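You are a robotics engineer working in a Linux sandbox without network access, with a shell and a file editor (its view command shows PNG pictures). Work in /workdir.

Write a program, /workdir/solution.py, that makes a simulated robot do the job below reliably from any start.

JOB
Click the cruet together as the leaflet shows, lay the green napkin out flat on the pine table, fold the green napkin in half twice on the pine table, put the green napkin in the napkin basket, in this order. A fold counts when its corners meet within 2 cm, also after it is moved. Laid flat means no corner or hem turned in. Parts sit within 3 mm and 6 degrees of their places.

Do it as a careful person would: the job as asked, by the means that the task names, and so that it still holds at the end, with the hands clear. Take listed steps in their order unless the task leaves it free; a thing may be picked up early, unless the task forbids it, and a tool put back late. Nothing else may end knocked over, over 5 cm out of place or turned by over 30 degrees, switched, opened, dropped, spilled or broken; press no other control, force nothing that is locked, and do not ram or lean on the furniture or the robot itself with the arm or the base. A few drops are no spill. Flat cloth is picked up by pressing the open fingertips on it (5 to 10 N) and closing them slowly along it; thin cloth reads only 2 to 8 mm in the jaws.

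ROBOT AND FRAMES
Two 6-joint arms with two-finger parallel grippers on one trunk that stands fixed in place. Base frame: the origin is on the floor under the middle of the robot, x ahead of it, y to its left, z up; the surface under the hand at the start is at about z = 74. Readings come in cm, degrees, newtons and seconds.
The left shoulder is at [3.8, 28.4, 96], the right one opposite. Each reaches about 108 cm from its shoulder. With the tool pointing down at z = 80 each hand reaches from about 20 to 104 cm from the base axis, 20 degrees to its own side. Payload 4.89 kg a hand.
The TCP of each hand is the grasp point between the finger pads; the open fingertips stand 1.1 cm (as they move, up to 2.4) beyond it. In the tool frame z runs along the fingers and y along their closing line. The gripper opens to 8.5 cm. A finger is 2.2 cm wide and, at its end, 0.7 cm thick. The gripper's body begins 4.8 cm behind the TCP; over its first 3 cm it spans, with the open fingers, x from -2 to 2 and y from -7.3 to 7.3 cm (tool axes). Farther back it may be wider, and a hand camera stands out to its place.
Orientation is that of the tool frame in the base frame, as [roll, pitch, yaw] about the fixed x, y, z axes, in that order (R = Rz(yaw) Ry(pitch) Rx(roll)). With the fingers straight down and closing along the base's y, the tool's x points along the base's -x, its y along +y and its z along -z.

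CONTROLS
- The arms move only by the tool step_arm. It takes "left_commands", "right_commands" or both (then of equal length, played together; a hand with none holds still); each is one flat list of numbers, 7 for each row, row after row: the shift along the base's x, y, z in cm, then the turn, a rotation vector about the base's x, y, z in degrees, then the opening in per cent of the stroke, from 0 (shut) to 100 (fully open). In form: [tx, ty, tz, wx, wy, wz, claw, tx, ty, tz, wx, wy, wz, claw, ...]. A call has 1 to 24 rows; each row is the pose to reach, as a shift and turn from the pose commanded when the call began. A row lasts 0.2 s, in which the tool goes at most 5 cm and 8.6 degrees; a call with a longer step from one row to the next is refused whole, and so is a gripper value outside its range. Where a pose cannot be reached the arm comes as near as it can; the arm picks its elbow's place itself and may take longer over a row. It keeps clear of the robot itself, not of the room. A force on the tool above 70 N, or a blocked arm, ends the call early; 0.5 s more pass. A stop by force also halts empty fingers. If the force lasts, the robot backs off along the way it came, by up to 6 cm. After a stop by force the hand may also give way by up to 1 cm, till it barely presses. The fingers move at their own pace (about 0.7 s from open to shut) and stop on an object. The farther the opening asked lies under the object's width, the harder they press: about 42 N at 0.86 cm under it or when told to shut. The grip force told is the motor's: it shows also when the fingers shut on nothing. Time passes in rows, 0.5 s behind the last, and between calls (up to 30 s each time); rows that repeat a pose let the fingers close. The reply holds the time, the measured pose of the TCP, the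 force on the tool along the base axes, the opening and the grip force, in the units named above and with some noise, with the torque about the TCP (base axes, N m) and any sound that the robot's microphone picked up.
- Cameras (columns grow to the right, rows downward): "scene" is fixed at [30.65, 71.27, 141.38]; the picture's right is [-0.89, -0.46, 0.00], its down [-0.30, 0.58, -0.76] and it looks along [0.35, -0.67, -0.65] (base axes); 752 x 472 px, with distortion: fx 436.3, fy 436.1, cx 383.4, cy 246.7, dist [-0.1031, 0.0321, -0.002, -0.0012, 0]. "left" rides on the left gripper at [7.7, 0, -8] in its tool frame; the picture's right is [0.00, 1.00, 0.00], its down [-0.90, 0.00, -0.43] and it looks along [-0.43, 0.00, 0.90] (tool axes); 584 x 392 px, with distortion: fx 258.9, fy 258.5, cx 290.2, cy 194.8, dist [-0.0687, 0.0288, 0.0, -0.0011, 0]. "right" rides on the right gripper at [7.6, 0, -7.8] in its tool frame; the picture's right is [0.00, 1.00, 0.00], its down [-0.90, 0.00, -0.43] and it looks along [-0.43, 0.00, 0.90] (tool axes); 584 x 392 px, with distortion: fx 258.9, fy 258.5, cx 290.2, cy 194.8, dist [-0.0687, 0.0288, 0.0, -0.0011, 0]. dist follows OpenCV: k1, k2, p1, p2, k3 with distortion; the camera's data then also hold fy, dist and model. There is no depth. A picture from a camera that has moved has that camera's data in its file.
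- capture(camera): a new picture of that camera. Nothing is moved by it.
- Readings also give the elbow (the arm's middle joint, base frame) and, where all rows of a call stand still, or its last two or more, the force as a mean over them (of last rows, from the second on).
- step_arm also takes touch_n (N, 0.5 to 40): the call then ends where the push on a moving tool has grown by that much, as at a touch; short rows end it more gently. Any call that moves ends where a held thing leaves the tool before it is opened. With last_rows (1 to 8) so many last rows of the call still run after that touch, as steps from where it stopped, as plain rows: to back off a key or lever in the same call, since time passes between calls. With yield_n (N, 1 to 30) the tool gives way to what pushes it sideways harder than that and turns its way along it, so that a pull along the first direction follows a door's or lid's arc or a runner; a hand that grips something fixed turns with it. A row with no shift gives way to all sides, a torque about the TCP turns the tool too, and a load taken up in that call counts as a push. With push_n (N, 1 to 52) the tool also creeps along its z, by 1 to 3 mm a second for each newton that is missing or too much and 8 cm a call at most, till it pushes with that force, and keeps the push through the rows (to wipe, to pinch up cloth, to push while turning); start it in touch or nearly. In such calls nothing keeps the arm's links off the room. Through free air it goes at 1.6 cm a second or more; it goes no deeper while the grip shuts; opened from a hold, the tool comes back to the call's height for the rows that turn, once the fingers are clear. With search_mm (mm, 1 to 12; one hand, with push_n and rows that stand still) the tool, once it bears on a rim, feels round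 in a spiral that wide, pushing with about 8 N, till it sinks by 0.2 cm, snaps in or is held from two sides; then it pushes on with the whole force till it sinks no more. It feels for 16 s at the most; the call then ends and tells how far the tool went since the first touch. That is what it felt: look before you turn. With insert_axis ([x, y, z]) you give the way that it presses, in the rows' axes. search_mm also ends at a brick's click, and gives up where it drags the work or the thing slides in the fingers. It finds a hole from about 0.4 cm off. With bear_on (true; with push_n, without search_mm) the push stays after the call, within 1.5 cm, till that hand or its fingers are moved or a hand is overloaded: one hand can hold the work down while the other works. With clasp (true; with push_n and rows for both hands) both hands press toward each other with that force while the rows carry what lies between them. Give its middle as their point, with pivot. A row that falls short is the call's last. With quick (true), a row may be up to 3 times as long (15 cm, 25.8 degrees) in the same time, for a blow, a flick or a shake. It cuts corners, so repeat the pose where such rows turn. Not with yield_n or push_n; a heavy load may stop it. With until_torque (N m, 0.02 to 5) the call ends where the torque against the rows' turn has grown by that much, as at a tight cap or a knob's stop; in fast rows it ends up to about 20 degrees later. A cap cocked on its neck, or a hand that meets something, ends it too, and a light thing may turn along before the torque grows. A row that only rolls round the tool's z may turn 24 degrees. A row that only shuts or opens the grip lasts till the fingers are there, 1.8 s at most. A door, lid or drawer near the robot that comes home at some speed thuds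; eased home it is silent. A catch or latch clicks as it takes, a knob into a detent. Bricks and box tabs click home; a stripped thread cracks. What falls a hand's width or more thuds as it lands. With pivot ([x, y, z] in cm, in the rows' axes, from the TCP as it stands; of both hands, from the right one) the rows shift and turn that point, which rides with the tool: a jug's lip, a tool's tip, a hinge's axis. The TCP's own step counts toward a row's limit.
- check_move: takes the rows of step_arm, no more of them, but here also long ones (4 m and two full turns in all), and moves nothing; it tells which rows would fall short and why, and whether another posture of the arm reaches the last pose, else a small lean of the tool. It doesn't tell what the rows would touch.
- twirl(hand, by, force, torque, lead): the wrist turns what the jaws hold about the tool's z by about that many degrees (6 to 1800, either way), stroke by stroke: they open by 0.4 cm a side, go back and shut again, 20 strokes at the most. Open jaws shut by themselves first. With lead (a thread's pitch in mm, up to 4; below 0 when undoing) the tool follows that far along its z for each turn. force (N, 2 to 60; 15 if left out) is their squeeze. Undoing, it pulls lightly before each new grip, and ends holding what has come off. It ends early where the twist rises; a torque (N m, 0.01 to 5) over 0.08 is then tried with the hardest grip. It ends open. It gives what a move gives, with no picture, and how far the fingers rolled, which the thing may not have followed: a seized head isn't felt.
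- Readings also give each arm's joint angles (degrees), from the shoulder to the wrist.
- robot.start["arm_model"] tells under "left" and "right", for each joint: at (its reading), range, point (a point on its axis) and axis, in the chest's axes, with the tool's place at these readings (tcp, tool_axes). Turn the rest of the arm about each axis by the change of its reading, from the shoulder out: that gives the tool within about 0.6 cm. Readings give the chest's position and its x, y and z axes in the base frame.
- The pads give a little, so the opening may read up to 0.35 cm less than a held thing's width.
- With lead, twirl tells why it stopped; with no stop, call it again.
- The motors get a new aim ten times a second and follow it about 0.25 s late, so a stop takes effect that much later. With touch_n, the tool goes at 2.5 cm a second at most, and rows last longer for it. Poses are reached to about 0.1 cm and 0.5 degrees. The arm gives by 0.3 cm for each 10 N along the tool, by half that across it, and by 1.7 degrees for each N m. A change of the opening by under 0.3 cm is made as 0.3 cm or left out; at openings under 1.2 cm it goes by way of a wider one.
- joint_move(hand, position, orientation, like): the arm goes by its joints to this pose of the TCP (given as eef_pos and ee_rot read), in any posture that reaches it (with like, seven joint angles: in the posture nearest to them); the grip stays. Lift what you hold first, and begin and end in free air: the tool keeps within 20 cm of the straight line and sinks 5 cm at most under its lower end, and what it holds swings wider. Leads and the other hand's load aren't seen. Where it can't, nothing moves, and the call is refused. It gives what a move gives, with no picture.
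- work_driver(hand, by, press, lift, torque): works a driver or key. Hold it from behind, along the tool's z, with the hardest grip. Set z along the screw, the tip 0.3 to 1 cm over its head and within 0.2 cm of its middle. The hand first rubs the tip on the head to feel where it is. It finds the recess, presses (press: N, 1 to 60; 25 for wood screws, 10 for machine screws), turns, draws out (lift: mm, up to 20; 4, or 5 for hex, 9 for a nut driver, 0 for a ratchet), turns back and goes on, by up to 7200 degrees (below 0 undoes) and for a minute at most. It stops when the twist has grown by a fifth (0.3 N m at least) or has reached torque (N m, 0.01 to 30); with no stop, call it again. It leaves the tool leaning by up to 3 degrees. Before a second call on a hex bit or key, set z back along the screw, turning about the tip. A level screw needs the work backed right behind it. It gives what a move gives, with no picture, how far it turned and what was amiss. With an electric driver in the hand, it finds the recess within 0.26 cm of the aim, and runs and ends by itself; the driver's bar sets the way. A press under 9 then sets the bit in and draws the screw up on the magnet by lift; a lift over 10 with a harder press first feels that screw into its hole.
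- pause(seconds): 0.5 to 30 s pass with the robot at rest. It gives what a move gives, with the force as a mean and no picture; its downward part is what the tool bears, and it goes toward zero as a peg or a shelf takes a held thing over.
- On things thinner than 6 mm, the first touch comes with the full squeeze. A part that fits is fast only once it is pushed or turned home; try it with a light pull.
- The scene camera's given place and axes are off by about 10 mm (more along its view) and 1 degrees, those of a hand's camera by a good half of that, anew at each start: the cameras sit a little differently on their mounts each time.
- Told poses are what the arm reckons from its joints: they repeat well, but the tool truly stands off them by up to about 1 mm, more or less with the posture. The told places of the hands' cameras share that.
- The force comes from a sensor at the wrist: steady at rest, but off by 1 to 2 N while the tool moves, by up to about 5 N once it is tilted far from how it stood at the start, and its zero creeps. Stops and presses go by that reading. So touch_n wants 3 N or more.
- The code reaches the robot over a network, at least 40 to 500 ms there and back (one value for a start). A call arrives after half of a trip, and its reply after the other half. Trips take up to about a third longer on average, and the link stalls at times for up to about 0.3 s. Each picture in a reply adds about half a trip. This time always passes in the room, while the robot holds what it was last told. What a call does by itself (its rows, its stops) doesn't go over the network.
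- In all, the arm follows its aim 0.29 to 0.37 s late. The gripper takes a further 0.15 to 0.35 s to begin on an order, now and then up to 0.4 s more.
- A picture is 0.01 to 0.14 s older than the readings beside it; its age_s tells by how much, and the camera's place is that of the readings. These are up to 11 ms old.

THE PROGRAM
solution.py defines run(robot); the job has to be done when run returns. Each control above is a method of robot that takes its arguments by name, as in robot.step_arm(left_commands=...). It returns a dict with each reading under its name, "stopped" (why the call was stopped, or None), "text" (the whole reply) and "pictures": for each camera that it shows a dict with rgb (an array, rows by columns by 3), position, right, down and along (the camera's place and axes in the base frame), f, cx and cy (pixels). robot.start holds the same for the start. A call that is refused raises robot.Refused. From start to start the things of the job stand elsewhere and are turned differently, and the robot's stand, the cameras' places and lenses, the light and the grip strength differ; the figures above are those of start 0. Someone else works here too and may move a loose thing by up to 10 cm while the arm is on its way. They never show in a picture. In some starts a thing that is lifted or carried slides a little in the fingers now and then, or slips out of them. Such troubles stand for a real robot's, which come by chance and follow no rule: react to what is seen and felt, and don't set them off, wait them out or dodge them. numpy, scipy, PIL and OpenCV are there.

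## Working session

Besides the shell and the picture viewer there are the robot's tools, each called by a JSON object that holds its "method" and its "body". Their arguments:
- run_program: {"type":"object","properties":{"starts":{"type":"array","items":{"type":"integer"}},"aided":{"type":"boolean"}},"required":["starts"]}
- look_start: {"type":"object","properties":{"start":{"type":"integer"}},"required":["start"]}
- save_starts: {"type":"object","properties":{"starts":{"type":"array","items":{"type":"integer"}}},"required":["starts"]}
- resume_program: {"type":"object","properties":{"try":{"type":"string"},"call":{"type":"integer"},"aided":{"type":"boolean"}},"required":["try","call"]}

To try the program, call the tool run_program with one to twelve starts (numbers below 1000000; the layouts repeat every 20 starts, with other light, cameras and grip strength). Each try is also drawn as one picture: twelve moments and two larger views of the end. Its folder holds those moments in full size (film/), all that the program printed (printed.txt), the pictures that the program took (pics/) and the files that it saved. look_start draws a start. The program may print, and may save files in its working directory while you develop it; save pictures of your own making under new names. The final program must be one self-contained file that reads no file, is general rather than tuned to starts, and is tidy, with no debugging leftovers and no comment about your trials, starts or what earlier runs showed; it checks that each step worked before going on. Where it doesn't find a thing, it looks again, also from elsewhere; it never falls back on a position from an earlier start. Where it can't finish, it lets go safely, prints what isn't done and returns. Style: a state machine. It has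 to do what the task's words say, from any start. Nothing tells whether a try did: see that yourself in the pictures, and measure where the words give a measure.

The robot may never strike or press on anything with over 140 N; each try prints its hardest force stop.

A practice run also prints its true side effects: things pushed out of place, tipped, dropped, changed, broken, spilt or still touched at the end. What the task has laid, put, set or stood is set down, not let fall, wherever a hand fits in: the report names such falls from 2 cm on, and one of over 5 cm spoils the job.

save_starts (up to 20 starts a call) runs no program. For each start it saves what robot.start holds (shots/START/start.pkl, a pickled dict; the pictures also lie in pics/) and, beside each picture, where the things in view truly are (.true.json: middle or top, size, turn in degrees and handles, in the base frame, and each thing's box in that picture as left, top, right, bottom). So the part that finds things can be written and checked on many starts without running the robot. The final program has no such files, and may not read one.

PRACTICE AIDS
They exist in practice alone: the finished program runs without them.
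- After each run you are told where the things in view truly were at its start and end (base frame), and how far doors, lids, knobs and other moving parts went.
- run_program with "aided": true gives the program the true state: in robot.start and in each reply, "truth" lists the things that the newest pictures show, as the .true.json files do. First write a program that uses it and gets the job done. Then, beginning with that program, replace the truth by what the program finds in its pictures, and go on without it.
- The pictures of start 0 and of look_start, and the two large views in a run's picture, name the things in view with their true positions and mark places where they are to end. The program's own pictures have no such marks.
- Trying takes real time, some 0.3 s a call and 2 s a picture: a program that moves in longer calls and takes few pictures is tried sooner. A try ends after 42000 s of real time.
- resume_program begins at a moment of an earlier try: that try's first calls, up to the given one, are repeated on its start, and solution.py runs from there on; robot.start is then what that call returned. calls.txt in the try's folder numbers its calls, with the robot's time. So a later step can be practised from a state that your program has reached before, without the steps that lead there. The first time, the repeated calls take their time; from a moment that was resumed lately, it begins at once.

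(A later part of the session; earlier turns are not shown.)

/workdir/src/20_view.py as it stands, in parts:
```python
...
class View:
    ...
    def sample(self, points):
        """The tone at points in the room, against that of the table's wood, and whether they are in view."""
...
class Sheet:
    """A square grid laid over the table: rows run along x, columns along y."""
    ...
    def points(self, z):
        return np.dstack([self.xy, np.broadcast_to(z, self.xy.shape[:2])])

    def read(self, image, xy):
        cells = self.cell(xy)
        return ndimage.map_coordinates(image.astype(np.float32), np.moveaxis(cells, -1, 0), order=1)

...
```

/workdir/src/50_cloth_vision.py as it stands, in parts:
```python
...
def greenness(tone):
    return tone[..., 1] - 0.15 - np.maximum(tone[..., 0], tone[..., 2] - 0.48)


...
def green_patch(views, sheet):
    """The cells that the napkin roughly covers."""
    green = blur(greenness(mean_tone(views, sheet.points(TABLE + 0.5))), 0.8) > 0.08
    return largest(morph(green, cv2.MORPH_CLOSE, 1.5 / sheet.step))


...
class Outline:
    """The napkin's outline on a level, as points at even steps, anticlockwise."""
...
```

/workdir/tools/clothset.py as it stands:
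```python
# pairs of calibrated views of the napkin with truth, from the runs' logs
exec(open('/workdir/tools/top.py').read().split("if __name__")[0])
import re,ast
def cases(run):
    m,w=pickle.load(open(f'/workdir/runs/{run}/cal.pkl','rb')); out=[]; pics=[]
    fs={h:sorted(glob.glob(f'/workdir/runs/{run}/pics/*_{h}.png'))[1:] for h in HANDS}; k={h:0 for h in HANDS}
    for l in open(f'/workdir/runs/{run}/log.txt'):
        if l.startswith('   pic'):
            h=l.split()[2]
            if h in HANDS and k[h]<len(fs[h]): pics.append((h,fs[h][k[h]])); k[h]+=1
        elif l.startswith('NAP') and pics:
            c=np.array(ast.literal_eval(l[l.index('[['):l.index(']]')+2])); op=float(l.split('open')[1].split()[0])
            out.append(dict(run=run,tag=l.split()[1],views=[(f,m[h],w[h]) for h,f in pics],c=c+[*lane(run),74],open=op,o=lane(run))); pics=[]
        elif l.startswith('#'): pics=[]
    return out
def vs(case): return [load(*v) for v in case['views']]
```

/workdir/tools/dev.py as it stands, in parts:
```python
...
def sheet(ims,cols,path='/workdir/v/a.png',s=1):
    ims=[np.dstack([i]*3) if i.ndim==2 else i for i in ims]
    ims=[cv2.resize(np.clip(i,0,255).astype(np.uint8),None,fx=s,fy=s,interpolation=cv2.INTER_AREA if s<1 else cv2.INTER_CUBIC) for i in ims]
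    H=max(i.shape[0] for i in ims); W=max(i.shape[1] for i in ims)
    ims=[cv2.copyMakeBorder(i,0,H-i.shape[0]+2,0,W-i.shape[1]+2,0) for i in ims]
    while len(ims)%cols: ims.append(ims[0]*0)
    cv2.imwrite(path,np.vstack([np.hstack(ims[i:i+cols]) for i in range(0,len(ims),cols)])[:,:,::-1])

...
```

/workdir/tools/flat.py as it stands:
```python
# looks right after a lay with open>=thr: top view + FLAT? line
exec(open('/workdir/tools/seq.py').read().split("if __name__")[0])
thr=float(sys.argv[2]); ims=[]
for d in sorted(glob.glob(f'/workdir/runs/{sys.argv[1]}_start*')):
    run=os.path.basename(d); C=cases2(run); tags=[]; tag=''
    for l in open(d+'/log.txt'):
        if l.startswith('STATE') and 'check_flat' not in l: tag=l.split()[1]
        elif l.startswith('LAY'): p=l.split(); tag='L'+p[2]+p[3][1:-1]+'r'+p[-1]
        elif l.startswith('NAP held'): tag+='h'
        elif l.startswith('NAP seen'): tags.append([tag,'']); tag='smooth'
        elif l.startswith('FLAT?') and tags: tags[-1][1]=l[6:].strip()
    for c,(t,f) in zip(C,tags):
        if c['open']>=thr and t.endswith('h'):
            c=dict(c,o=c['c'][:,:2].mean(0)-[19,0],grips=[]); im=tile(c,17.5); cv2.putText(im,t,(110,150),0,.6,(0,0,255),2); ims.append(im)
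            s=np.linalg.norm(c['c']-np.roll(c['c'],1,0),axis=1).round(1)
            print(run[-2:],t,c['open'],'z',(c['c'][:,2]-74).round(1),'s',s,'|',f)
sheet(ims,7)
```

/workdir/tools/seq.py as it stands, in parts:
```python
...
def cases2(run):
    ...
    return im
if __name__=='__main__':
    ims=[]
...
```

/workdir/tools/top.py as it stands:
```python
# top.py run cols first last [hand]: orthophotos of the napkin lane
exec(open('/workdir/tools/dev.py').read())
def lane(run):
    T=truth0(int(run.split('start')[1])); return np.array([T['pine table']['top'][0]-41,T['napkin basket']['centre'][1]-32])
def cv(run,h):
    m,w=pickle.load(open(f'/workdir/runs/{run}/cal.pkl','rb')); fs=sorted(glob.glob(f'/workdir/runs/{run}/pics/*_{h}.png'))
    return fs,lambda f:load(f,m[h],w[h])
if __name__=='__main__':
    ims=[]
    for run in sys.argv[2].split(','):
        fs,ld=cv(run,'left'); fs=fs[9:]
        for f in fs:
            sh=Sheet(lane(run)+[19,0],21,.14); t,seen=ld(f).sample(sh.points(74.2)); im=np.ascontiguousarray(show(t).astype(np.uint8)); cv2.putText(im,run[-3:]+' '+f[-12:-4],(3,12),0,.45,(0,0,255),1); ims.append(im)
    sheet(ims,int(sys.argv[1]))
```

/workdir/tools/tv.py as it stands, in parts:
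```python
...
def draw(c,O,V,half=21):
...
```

View /workdir/v/a.png

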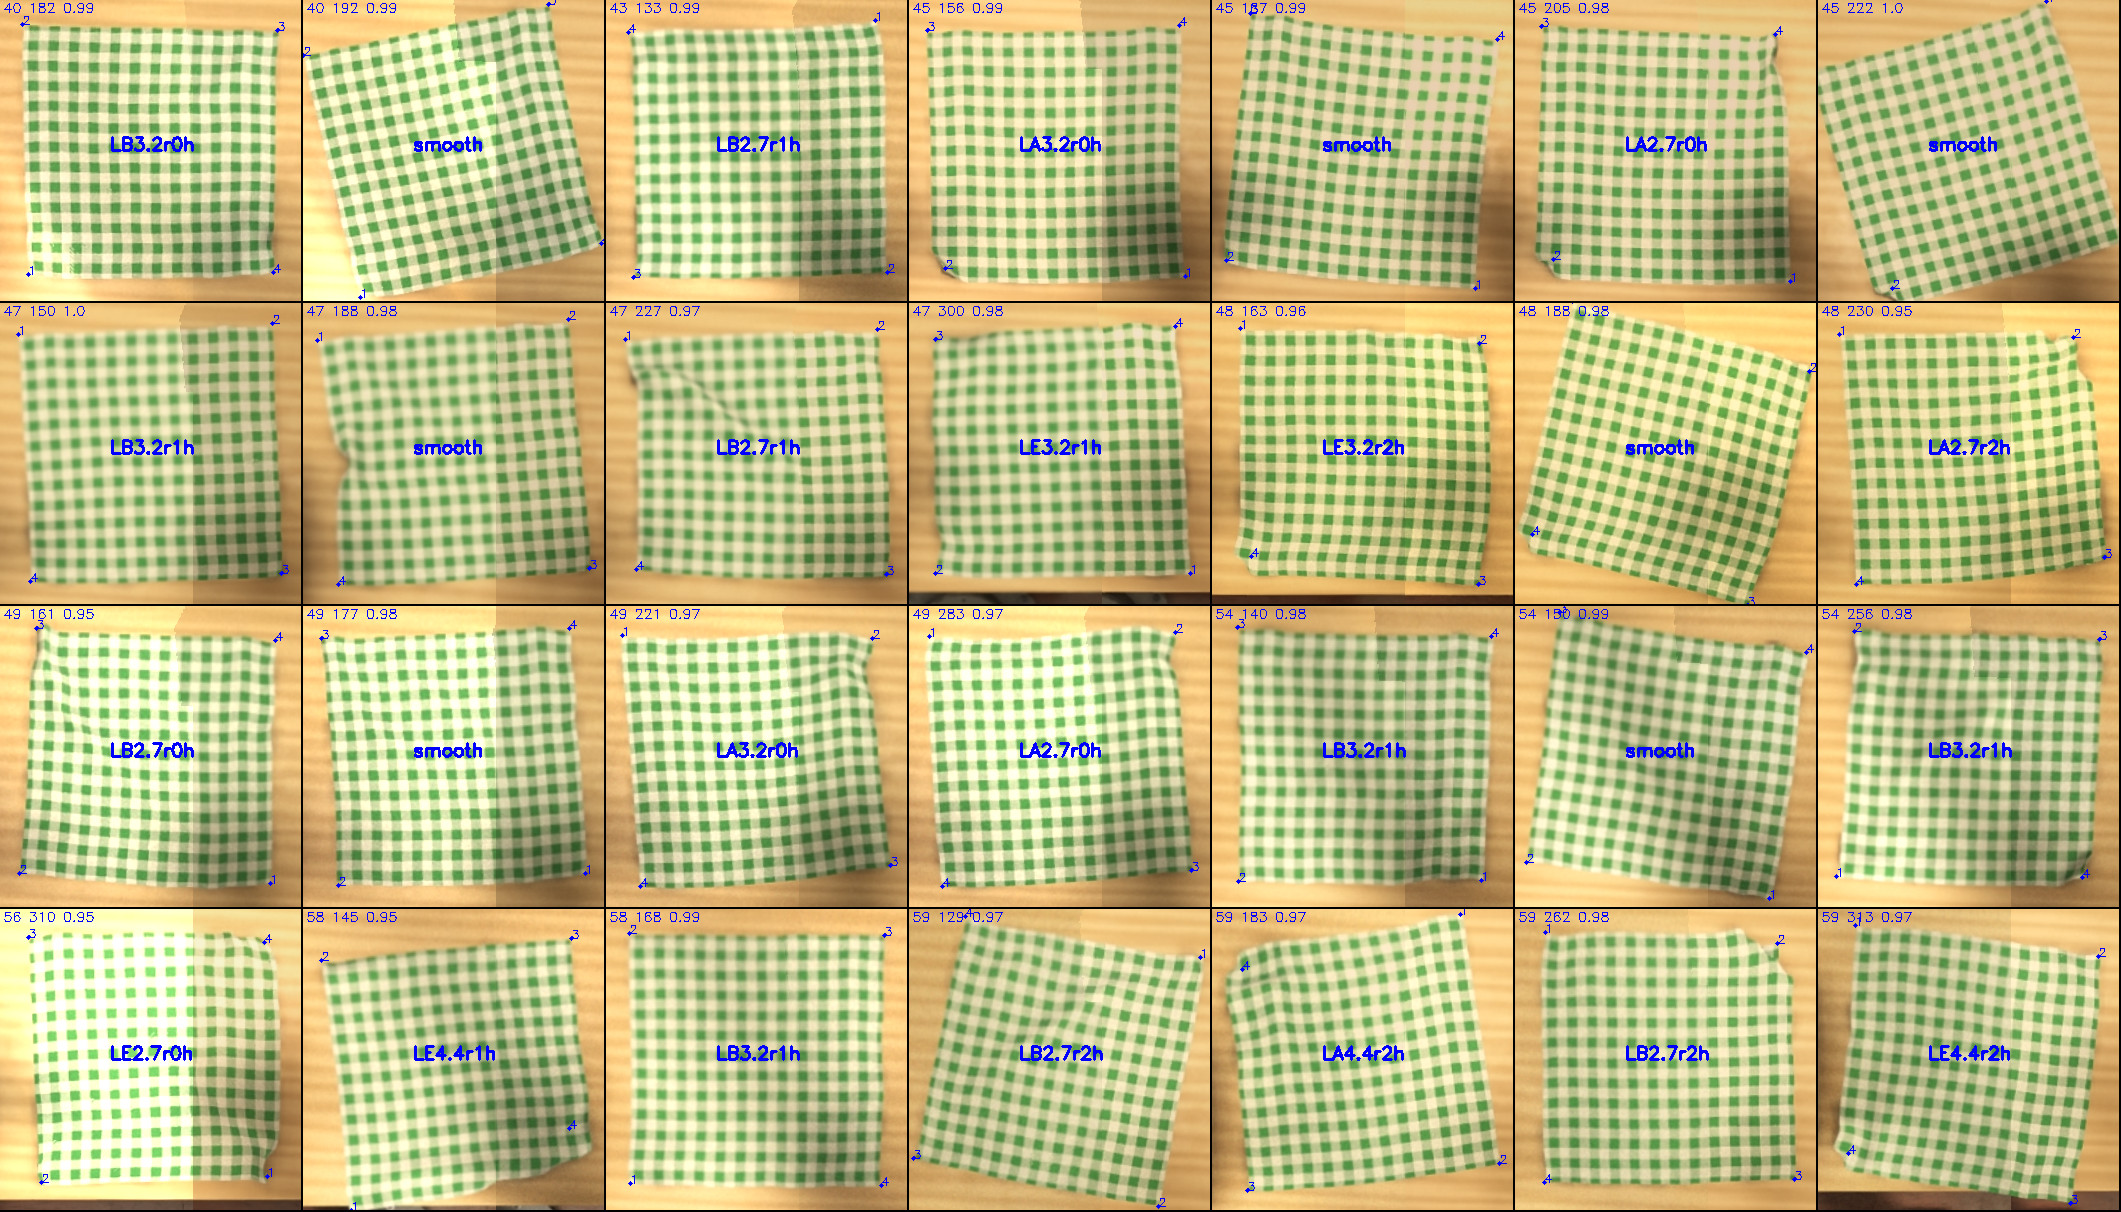

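```bash
cd /workdir
for d in runs/021_start* runs/022_start*; do awk -v d=$d '/STATE fold_once/{c=1; print d} /STATE lay_out|STATE shake/{c=0} c&&/^NAP|^PINCH|^STATE|^FOLDED|^REGRIP/' $d/log.txt | cut -c1-175; done; ls runs | grep -E "01[6-9]|020"; grep -h "NAP\|corners\|PINCH" runs/017*/log.txt runs/018*/log.txt | cut -c1-200 | head -40
```

```text
runs/022_start55
STATE fold_once
PINCH {'left': 0.2, 'right': 0.2}
NAP seen [[13.7, -14.7, 0.1], [15.4, 12.8, 0.1], [13.1, 14.9, 0.1], [13.2, -14.2, 0.1]] top 1.7 open 0.51 d [0.7, 3.1, 27.1, 27.6, 29.1, 29.6] lane [36.5, -5.7]
FOLDED? [29.63, 14.89] [29.75, 15.19] 0.99
STATE fold_again
PINCH {'right': 0.24}
NAP gathered [[13.2, -11.9, 0.1], [14.8, 10.2, 0.1], [12.1, 12.0, 0.1], [13.3, -10.9, 0.2]] top 4.8 open 0.41 d [1.0, 3.2, 21.2, 22.2, 22.9, 23.9] lane [36.5, -5.7]
NAP hanging [[12.4, -19.2, 2.6], [12.1, -17.3, 4.5], [7.9, -14.2, 3.9], [14.3, -18.6, 3.6]] top 17.0 open 0.12 d [2.2, 2.7, 2.7, 5.3, 6.9, 7.8] lane [36.5, -5.7]
NAP seen [[11.2, -1.3, 1.3], [10.9, 0.9, 1.9], [8.1, 1.1, 0.1], [13.0, 0.2, 1.4]] top 3.5 open 0.28 d [2.3, 2.3, 2.3, 3.3, 4.1, 5.1] lane [36.5, -5.7]
FOLDED? [15.49, 14.53] [17.49, 15.8] 0.84
STATE stow
PINCH {'left': 0.43}
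PINCH {'left': 0.43}
NAP gathered [[12.1, 3.0, 2.5], [12.0, 4.5, 1.9], [9.7, 1.5, 0.1], [14.9, 4.8, 1.3]] top 6.1 open 0.16 d [1.6, 3.0, 3.5, 3.7, 4.2, 6.3] lane [36.5, -5.7]
NAP hanging [[8.8, 11.8, 9.7], [8.4, 12.3, 10.6], [7.1, 15.2, 6.3], [11.3, 13.6, 11.7]] top 21.3 open 0.11 d [1.1, 3.4, 3.7, 5.1, 5.3, 7.0] lane [36.5, -5.7]
NAP seen [[8.2, 30.5, 1.7], [7.6, 30.8, 1.9], [6.2, 28.5, 0.7], [10.5, 32.7, 0.8]] top 5.9 open 0.23 d [0.7, 2.9, 3.0, 3.3, 3.6, 6.0] lane [36.5, -5.7]
FOLDED? [15.18, 12.64] [16.07, 13.93] 0.86
016_start0
016_start14
016_start15
016_start3
016_start4
016_start5
016_start8
016_start9
017_start3
018_start3
019_start3
020_start3
020_start5
NAP flat [[3.1, -12.1, 0.1], [6.7, 17.2, 0.1], [35.7, 13.1, 0.3], [32.4, -15.4, 0.1]] top 1.0 open 1.0 {}
PINCH 0 4.5 {'left': 0.2, 'right': 0.2}
NAP lifted [[-5.1, -14.8, 4.0], [-3.0, 14.4, 4.1], [-2.7, 14.5, 4.1], [-4.6, -14.4, 4.0]] top 18.8 open 0.1 {}
NAP put [[11.0, -14.8, 0.2], [11.1, 14.5, 0.1], [12.0, 14.8, 0.2], [11.2, -14.6, 0.1]] top 2.7 open 0.47 {}
NAP fold1 [[11.0, -14.8, 0.2], [11.1, 14.5, 0.1], [11.9, 14.8, 0.2], [11.2, -14.6, 0.1]] top 0.8 open 0.52 {}
PINCH 0 4.5 {'right': 0.23}
PINCH 1 4.5 {'right': 0.29}
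NAP lifted test [[10.7, -11.1, 6.2], [8.5, 8.9, 0.1], [10.7, 10.7, 0.4], [11.0, -12.3, 4.4]] top 9.7 open 0.43 {}
NAP put test [[10.4, -12.4, 0.2], [9.0, 10.5, 0.1], [11.1, 12.3, 0.4], [11.1, -14.3, 0.1]] top 3.9 open 0.46 {}
PINCH 0 6.5 {'left': 0.29}
NAP lifted test [[9.3, -11.6, 0.1], [9.3, 7.7, 4.3], [10.5, 7.8, 2.2], [10.3, -13.0, 0.1]] top 8.4 open 0.38 {}
NAP put test [[8.6, -11.4, 0.1], [8.6, 10.0, 0.1], [9.7, 7.1, 0.1], [9.1, -12.0, 0.1]] top 3.9 open 0.38 {}
NAP end [[8.6, -11.4, 0.1], [8.6, 10.0, 0.1], [9.7, 7.1, 0.1], [9.1, -12.0, 0.1]] top 3.9 open 0.38 {}
NAP flat [[3.1, -12.1, 0.1], [6.7, 17.2, 0.1], [35.7, 13.1, 0.3], [32.4, -15.4, 0.1]] top 1.0 open 1.0 {}
PINCH 0 4.5 {'left': 0.2, 'right': 0.2}
NAP put [[15.0, -14.9, 0.2], [15.1, 14.6, 0.1], [16.1, 14.7, 0.3], [15.3, -14.5, 0.1]] top 2.7 open 0.47 {}
NAP fold1 [[15.0, -14.8, 0.2], [15.1, 14.5, 0.1], [16.1, 14.7, 0.3], [15.3, -14.5, 0.1]] top 1.8 open 0.51 {}
PINCH 0 5.5 {'left': 0.2}
NAP lifted [[15.4, -15.9, 1.6], [15.5, -14.3, 2.1], [24.4, -3.7, 0.3], [26.1, -17.3, 0.1]] top 16.6 open 0.19 {}
NAP put [[14.0, -0.6, 0.1], [15.3, -0.4, 0.1], [24.6, 2.6, 0.1], [29.0, -8.2, 0.1]] top 4.6 open 0.33 {}
NAP fold2 [[14.0, -0.6, 0.1], [15.3, -0.4, 0.1], [24.6, 2.6, 0.1], [29.0, -8.2, 0.1]] top 4.5 open 0.34 {}
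PINCH 0 5.5 {'left': 0.2}
NAP lifted [[7.6, 12.8, 8.2], [7.7, 14.0, 8.6], [20.5, 18.3, 0.1], [20.1, 8.4, 0.1]] top 17.8 open 0.13 {}
NAP put [[7.1, 30.9, 0.7], [6.0, 32.9, 0.9], [17.7, 21.6, 4.4], [21.7, 21.6, 3.1]] top 4.8 open 0.31 {}
NAP basket [[6.8, 30.9, 0.8], [5.9, 32.9, 0.6], [17.7, 21.6, 4.4], [21.8, 21.6, 3.1]] top 4.7 open 0.32 {}
```

```bash
cd /workdir; grep -n "^box\|NAP seen\|FLAT\|STATE" runs/023_start44/log.txt | cut -c1-170 | head -50; cat tools/tv.py | head -40; cat src/30_scene.py
```

```text
1:STATE survey
5:STATE calibrate
34:STATE find_things
35:box 21.6 [46.85, 22.65] 0.0 1.0
36:box 14.0 [48.85, -44.0] 1.0 1.07
44:box 14.0 [48.85, -44.0] 1.0 1.07
52:STATE make_room
78:STATE make_room
79:STATE begin_napkin
84:box 21.6 [46.85, 22.5] 0.0 1.0
85:box 14.0 [48.85, -44.0] 1.0 0.99
86:NAP seen [[25.7, 11.5, 1.0], [21.8, 0.5, 0.1], [20.3, 0.7, 3.2], [0.5, 14.2, 0.1]] top 5.2 open 0.38 d [3.4, 11.7, 12.3, 24.2, 25.3, 25.4] lane [31.5, -10.3]
87:STATE check_flat
88:STATE lay_out
89:STATE shake_out
111:box 21.6 [46.85, 22.5] 0.0 1.01
112:box 14.0 [48.85, -44.0] 1.0 1.0
113:NAP seen [[31.6, 2.6, 0.1], [37.0, -6.3, 0.1], [34.3, -8.1, 0.1], [16.9, 9.8, 0.1]] top 5.2 open 0.35 d [3.2, 10.4, 11.0, 16.4, 25.0, 25.8] lane [31.5, -10.3]
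114:STATE check_flat
115:FLAT? 0.33 [22.88, 12.78] sides [17.82, 18.94, 6.54, 24.37] off [11.0, 11.82, 11.33, 4.31] ang [168.0, 158.0, 122.0, 119.0]
116:STATE lay_out
146:box 21.6 [46.85, 22.65] 0.0 0.99
147:box 14.0 [48.85, -44.0] 1.0 0.98
148:NAP seen [[30.3, 14.7, 0.1], [30.6, -14.0, 0.1], [2.1, -13.2, 0.1], [1.7, 13.2, 0.1]] top 1.9 open 0.94 d [26.4, 28.5, 28.6, 28.7, 39.7, 39.7] lane [31.5, -10.15]
149:STATE check_flat
150:STATE lay_out
151:STATE shake_out
169:box 21.6 [46.85, 22.5] 0.0 1.01
170:box 14.0 [48.85, -44.0] 1.0 0.99
171:NAP seen [[18.9, -2.5, 0.1], [33.1, -5.5, 0.2], [20.8, -6.6, 0.1], [11.7, 8.7, 0.1]] top 4.5 open 0.4 d [4.5, 12.3, 13.3, 14.5, 17.8, 25.7] lane [31.5, -10.3]
172:STATE check_flat
173:FLAT? 0.38 [26.52, 12.63] sides [7.73, 20.44, 18.57, 24.92] off [9.86, 9.93, 8.0, 11.75] ang [135.0, 116.0, 117.0, 152.0]
174:STATE lay_out
211:box 21.6 [46.85, 22.65] 0.0 1.0
212:box 14.0 [48.85, -44.0] 1.0 0.97
213:NAP seen [[31.0, 12.5, 0.1], [23.2, -13.0, 0.1], [1.6, -15.5, 0.2], [3.2, 10.2, 0.1]] top 2.8 open 0.88 d [21.7, 25.7, 26.7, 27.9, 30.6, 40.6] lane [31.5, -10.15]
214:STATE check_flat
215:STATE lay_out
216:STATE shake_out
234:box 21.6 [46.85, 22.5] 0.0 0.98
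235:box 14.0 [48.85, -44.0] 1.0 0.98
236:NAP seen [[14.3, -1.4, 0.4], [16.8, -2.2, 0.1], [19.1, 7.5, 0.2], [30.5, 6.0, 2.4]] top 4.9 open 0.29 d [2.6, 10.0, 10.1, 11.7, 16.1, 17.9] lane [31.5, -10.3]
237:STATE check_flat
238:FLAT? 0.27 [19.11, 12.56] sides [14.95, 20.9, 7.4, 16.26] off [8.55, 13.2, 10.59, 9.95] ang [123.0, 175.0, 158.0, 111.0]
239:STATE lay_out
272:box 21.6 [46.85, 22.65] 0.0 0.53
273:box 14.0 [48.8, -44.0] 1.0 0.44
274:NAP seen [[19.9, -1.1, 18.6], [14.0, -13.8, 25.2], [5.8, 3.5, 23.6], [10.7, 11.9, 18.8]] top 34.0 open 0.24 d [10.8, 15.5, 15.7, 15.9, 19.2, 26.7] lane [31.5, -10.3]
275:STATE check_flat
276:STATE lay_out
exec(open('/workdir/tools/clothset.py').read())
def draw(c,O,V,half=21):
    sh=Sheet(c.get('at',c['o']+[19,0]),half,half/150); t,seen=V[0].sample(sh.points(74.2))
    if len(V)>1: t2,s2=V[1].sample(sh.points(74.2)); t=np.where((seen&((sh.xy[...,1]>c['o'][1]-5)|~s2))[...,None],t,t2)
    im=np.ascontiguousarray(show(t).astype(np.uint8)); cv2.putText(im,f"{c['run'][1:3]}.{c['run'].split('t')[-1]} {c['tag']} {c['open']} a{O.area/900:.2f} {'' if O.whole else 'CUT'}",(3,12),0,.45,(0,0,255),1)
    px=lambda p:tuple(int(x) for x in (im.shape[0]-1-sh.cell(p[:2]))[::-1].round())
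    for i,p in enumerate(c['c']): cv2.circle(im,px(p),2,(0,0,255),-1)
    if O.area>40:
        for p,h in zip(O.points,O.hemlike): cv2.circle(im,px(p),0,(0,0,0) if h>.3 else (255,0,0),-1)
    return im,px
def allcases(): return [c for s in (0,3,4,5,8,9,14,15) for c in cases(f'016_start{s}')]+[c for s in (3,4,9) for c in cases(f'015_start{s}')]


# ---------------------------------------------------------------- the table and what stands on it

BRIGHT = (1 / 3, 1 / 3, 1 / 3)
BLUE = (-1.0, 0.0, 1.0)


def wood_tone(view):
    """The colour that the table's wood has in this camera."""
    red, green, blue = view.tone[view.clear > 0].T
    warm = (red > green) & (green > blue + 0.1) & (green > np.median(green))
    if warm.sum() < 2000:
        raise Trouble('the table is not in view')
    return np.array([np.median(channel[warm]) for channel in (red, green, blue)])


def find_mount(views):
    """The error of a camera's mount, from points that its pictures have in common."""
    sift = cv2.SIFT_create(nfeatures=1500, contrastThreshold=0.015)
    found = []
    for view in views:
        view.remount(np.zeros(6))
        grey = cv2.cvtColor(view.rgb, cv2.COLOR_RGB2GRAY)
        grey = np.clip(grey * (230 / np.percentile(grey, 95)), 0, 255).astype(np.uint8)
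        keys, looks = sift.detectAndCompute(grey, view.clear)
        if len(keys) > 10:
            found.append((view, view.local_rays([key.pt for key in keys]), looks))

    def miss(a, rays_a, b, rays_b):
        """By how many pixels two rays miss each other, and the height at which they pass."""
        rays_a, rays_b = rays_a @ a.axes.T, rays_b @ b.axes.T
        normal = np.cross(rays_a, rays_b)
        sine = np.linalg.norm(normal, axis=1)
        depth = (np.cross(b.origin - a.origin, rays_b) * normal).sum(1) / sine ** 2
        gap = normal @ (b.origin - a.origin) / sine
        return gap * a.matrix[0, 0] / np.maximum(depth, 10), a.origin[2] + depth * rays_a[:, 2]

    ties = []
    for (a, rays_a, looks_a), (b, rays_b, looks_b) in combinations(found, 2):
        pairs = [(m.queryIdx, m.trainIdx) for m, rival in cv2.BFMatcher().knnMatch(looks_a, looks_b, k=2)
                 if m.distance < 0.8 * rival.distance]
        i, j = np.array(pairs, int).reshape(-1, 2).T
        gap, height = miss(a, rays_a[i], b, rays_b[j])
        sound = (np.abs(gap) < 25) & (height > TABLE - 6) & (height < TABLE + 16)
        ties.append((a, rays_a[i[sound]], b, rays_b[j[sound]]))

    def misses(mount):
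        for view in views:
            view.remount(mount)
        return np.concatenate([miss(*tie)[0] for tie in ties] + [mount / 2])

    mount = np.zeros(6)
    for scale in (4.0, 1.5, 0.5):
        mount = least_squares(misses, mount, loss='cauchy', f_scale=scale).x
    agreeing = (np.abs(misses(mount)) < 1).sum()
    log('mount', mount, agreeing)  # DEV
    return mount if agreeing > 150 else None


def find_table_edge(views):
    """The x of the table's front edge."""
    sheet = Sheet((45.0, -10.0), 35.0, 0.25)
    edges = Edges(views, sheet, TABLE, BRIGHT, faint=1.0)
    strength = -edges.field[..., 0].sum(1) / (edges.weight.sum(1) + 40)
    row = int(np.argmax(strength))
    return float(sheet.place([row, 0])[0]) if strength[row] > 0.4 else None


class Box(namedtuple('Box', 'length width top hue centre yaw', defaults=(None, None))):
    """A rectangular rim; hue tells whether its floor is bluer (1) or redder (-1) than the table."""

    def gap(self, xy):
        """How far points lie outside the rim; inside it, below 0."""
        axis = heading(self.yaw)
        out = np.abs((np.asarray(xy) - self.centre) @ np.array([axis, across(axis)]).T) - [self.length / 2, self.width / 2]
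        return np.linalg.norm(np.maximum(out, 0), axis=-1) + np.minimum(out.max(-1), 0)

    def posts(self):
        return [(self.centre + point, 0.3, self.top) for point in rectangle(self.length, self.width, self.yaw)[0][::4]]


BASKET = Box(21.6, 21.6, TABLE + 4.0, -1)
TRAY = Box(24.0, 14.0, TABLE + 1.2, 1)


def in_reach(xy, edge):
    """Whether places lie on the part of the table where the work is done."""
    return (xy[..., 0] > edge + 0.5) & (xy[..., 0] < edge + 42)


def find_box(views, box, edge, near, within):
    """Where the box stands on the table, or None."""
    def best(centre, half, step, yaws):
        sheet = Sheet(centre, half + norm([box.length, box.width]) / 2, step)
        rim = Edges(views, sheet, box.top, BLUE if box.hue > 0 else None, faint=0.12)
        tone, size = mean_tone(views, sheet.points(box.top)), int(0.8 * box.width / step)
        blueness = colour(tone)[..., 1]
        floor = np.minimum(cv2.blur(box.hue * np.minimum(blueness, 2 - 3 * blueness), (size, size)), 0.15)
        floor -= cv2.blur(np.float32(greenness(tone) > 0.08), (size, size))
        allowed = (np.abs(sheet.xy - centre).max(-1) <= half) & in_reach(sheet.xy, edge)
        floor = np.where(allowed, 1.5 * floor, -9)
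        return max((sheet.peak(floor + rim.match(rectangle(box.length, box.width, yaw))) + (yaw,) for yaw in yaws),
                   key=lambda found: found[1])

    turn = 45 if box.length == box.width else 90
    centre, _, yaw = best(np.asarray(near), within, 0.5, np.arange(-turn, turn, 4))
    centre, score, yaw = best(centre, 1.0, 0.15, yaw + np.arange(-3, 3.1, 1))
    log('box', box.width, centre, yaw, score)  # DEV
    return box._replace(centre=centre, yaw=float(yaw)) if score > 0.6 else None


def mean_tone(views, points):
    tones, seen = zip(*(view.sample(points) for view in views))
    seen = np.array(seen, np.float32)[..., None]
    return (np.array(tones) * seen).sum(0) / np.maximum(seen.sum(0), 1e-3)


def colour(tone):
    """Lightness, blueness and redness."""
    return np.stack([tone.mean(-1), tone[..., 2] - tone[..., 0], tone[..., 0] - tone[..., 1]], -1)


# ---------------------------------------------------------------- seeing the cruet

# face: radius and height of the circle that a part shows from above; hues: the range of its colour;
# hold: how high over its foot the fingertips take it; rest and rim: the heights of its seat.
Part = namedtuple('Part', 'name width height face hues hold socket rest rim snaps')
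WHITE = ((-0.25, 0.2, -0.4), (1.2, 0.8, 0.03))
BLACK = ((-3.0, -0.05, -0.4), (-0.4, 0.9, 0.12))
PICKS = ((-2.0, -1.0, 0.05), (-0.35, -0.05, 0.8))
BROWN = ((-1.0, -0.6, 0.08), (-0.1, 0.0, 0.45))
PLATE, RING, TUBE = TABLE + 1.2, TABLE + 2.3, TABLE + 3.0
SALT = Part('salt pot', 3.0, 5.0, (1.32, 4.35), WHITE, 2.6, 'white', PLATE, RING, False)
PEPPER = Part('pepper pot', 3.0, 5.0, (1.32, 4.35), BLACK, 2.6, 'black', PLATE, RING, False)
WHITE_TOP = Part('white top', 3.5, 1.4, (1.73, 1.25), WHITE, 0.3, 'white', PLATE + 4.1, PLATE + 5, True)
BLACK_TOP = Part('black top', 3.5, 1.4, (1.73, 1.25), BLACK, 0.3, 'black', PLATE + 4.1, PLATE + 5, True)
HOLDER = Part('pick holder', 3.0, 5.5, (1.37, 4.35), PICKS, 2.4, 'red', PLATE, RING, False)
HANDLE = Part('handle', 2.2, 12.0, (1.08, 11.5), BROWN, 9.6, 'centre', PLATE, TUBE, True)
PARTS = (SALT, PEPPER, WHITE_TOP, BLACK_TOP, HOLDER, HANDLE)
STAND_RADIUS, SOCKET_CIRCLE = 5.8, 3.6


def find_part(views, part, foot, near, within, allowed=None):
    """Where an upright part stands with its foot at that height, and how well it matches there."""
    radius, height = part.face
    step = 0.04 if within < 2 else 0.12
    sheet = Sheet(near, within + radius + 0.5, step)
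    score = Edges(views, sheet, foot + height, faint=0.7 if within < 2 else 0.25).match(circle(radius))
    low, high = np.array(part.hues)
    misfits = []
    for view in views:
        tone, seen = view.sample(sheet.points(foot + height))
        hues = blur(colour(tone), 0.4 * radius / step)
        misfits.append(np.where(seen, (np.maximum(low - hues, 0) + np.maximum(hues - high, 0)).sum(-1), np.nan))
    misfits = np.sort(np.array(misfits), axis=0)
    counted = np.isfinite(misfits).sum(0)
    misfit = np.take_along_axis(misfits, (np.maximum(counted, 1)[None] - 1) // 2, 0)[0]
    score = score - 2 * np.nan_to_num(misfit, nan=1.0)
    inside = np.linalg.norm(sheet.xy - near, axis=-1) <= within
    return sheet.peak(np.where(inside & (allowed(sheet.xy) if allowed else True), score, -9))


def find_disc(views, edge, near, within):
    """The stand's blue disc, or None."""
    sheet = Sheet(near, within + STAND_RADIUS + 1, 0.2)
    score = Edges(views, sheet, PLATE - 0.2, BLUE, faint=0.4).match(circle(STAND_RADIUS))
    centre, score = sheet.peak(score * in_reach(sheet.xy, edge))
    log('disc', centre, score)  # DEV
    return centre if score > 0.4 else None


def find_sockets(views, centre, filled):
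    """The middle of the stand and its sockets by colour. filled: the part that each one shows on top."""
    sheet = Sheet(centre, STAND_RADIUS + 1.5, 0.04)
    disc = Edges(views, sheet, PLATE - 0.2, BLUE, faint=1.5).match(circle(STAND_RADIUS))
    tube = -Edges(views, sheet, TUBE - 0.1, BRIGHT, faint=1.5).match(circle(0.48))
    walls = Edges(views, sheet, RING - 0.1, BRIGHT, faint=1.5)
    ring = walls.match(circle(1.9)) - walls.match(circle(1.57))
    centres = Sheet(centre, 0.5, 0.04).xy.reshape(-1, 1, 2)
    angles = np.arange(0, 120, 0.5)
    score = sheet.read(2 * disc + tube, centres) + sum(
        sheet.read(ring, centres + SOCKET_CIRCLE * heading(angles + turn).T) for turn in (0, 120, 240))
    i, j = np.unravel_index(np.argmax(score), score.shape)
    centre = centres[i, 0]
    places = [centre + SOCKET_CIRCLE * heading(angles[j] + turn) for turn in (0, 120, 240)]

    def likeness(name, place):
        part = filled.get(name)
        radius, z = (0.8 * part.face[0], part.rest + part.face[1]) if part else (0.7, PLATE)
        samples = [view.sample(np.column_stack([circle(radius, place)[0], np.full(90, z)])) for view in views]
        hues = [colour(tone[seen]) for tone, seen in samples if seen.any()]
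        if not hues:
            return 0.0
        light, _, red = np.percentile(np.vstack(hues), [[25], [50], [75]], axis=0)[:, 0].diagonal()
        return {'red': 3 * red, 'white': light - red, 'black': -light - red}[name]

    names = ('red', 'white', 'black')
    table = [[likeness(name, place) for place in places] for name in names]
    order = max(permutations(range(3)), key=lambda order: sum(row[k] for row, k in zip(table, order)))
    log('sockets', centre, angles[j], score[i, j], order, np.array(table))  # DEV
    return {'centre': centre, **{name: places[k] for name, k in zip(names, order)}}
```

```bash
cd /workdir; cat tools/clothset.py | head -40; cat > /tmp/t.py <<'E'
exec(open('/workdir/tools/seq.py').read().split("if __name__")[0])
C=cases2('023_start44'); ims=[]
for i in (0,2,4):
    c=C[i]; V=vs(c); sheet_=Sheet(c['o']+[23,0],50,.4); patch=sheet_.xy[green_patch(V,sheet_)]; O=Outline(V,patch.mean(0))
    print(O.area,O.points.min(0),O.points.max(0)); ims.append(draw(c,O,V,32)[0])
    t,seen=V[0].sample(Sheet(c['o']+[19,0],32,32/150).points(74.2)); ims.append(np.repeat(np.uint8(np.clip(greenness(t)*600+100,0,255)*seen)[::-1,::-1,None],3,2))
sheet(ims,6)
E
python3 /tmp/t.py
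```

```text
# pairs of calibrated views of the napkin with truth, from the runs' logs
exec(open('/workdir/tools/top.py').read().split("if __name__")[0])
import re,ast
def cases(run):
    m,w=pickle.load(open(f'/workdir/runs/{run}/cal.pkl','rb')); out=[]; pics=[]
    fs={h:sorted(glob.glob(f'/workdir/runs/{run}/pics/*_{h}.png'))[1:] for h in HANDS}; k={h:0 for h in HANDS}
    for l in open(f'/workdir/runs/{run}/log.txt'):
        if l.startswith('   pic'):
            h=l.split()[2]
            if h in HANDS and k[h]<len(fs[h]): pics.append((h,fs[h][k[h]])); k[h]+=1
        elif l.startswith('NAP') and pics:
            c=np.array(ast.literal_eval(l[l.index('[['):l.index(']]')+2])); op=float(l.split('open')[1].split()[0])
            out.append(dict(run=run,tag=l.split()[1],views=[(f,m[h],w[h]) for h,f in pics],c=c+[*lane(run),74],open=op,o=lane(run))); pics=[]
        elif l.startswith('#'): pics=[]
    return out
def vs(case): return [load(*v) for v in case['views']]
447.84375 [ 31.57 -11.43] [57.67 23.9 ]
944.828125 [ 31.61 -24.3 ] [62.69 19.95]
870.296875 [ 31.54 -25.81] [62.32 19.36]
```

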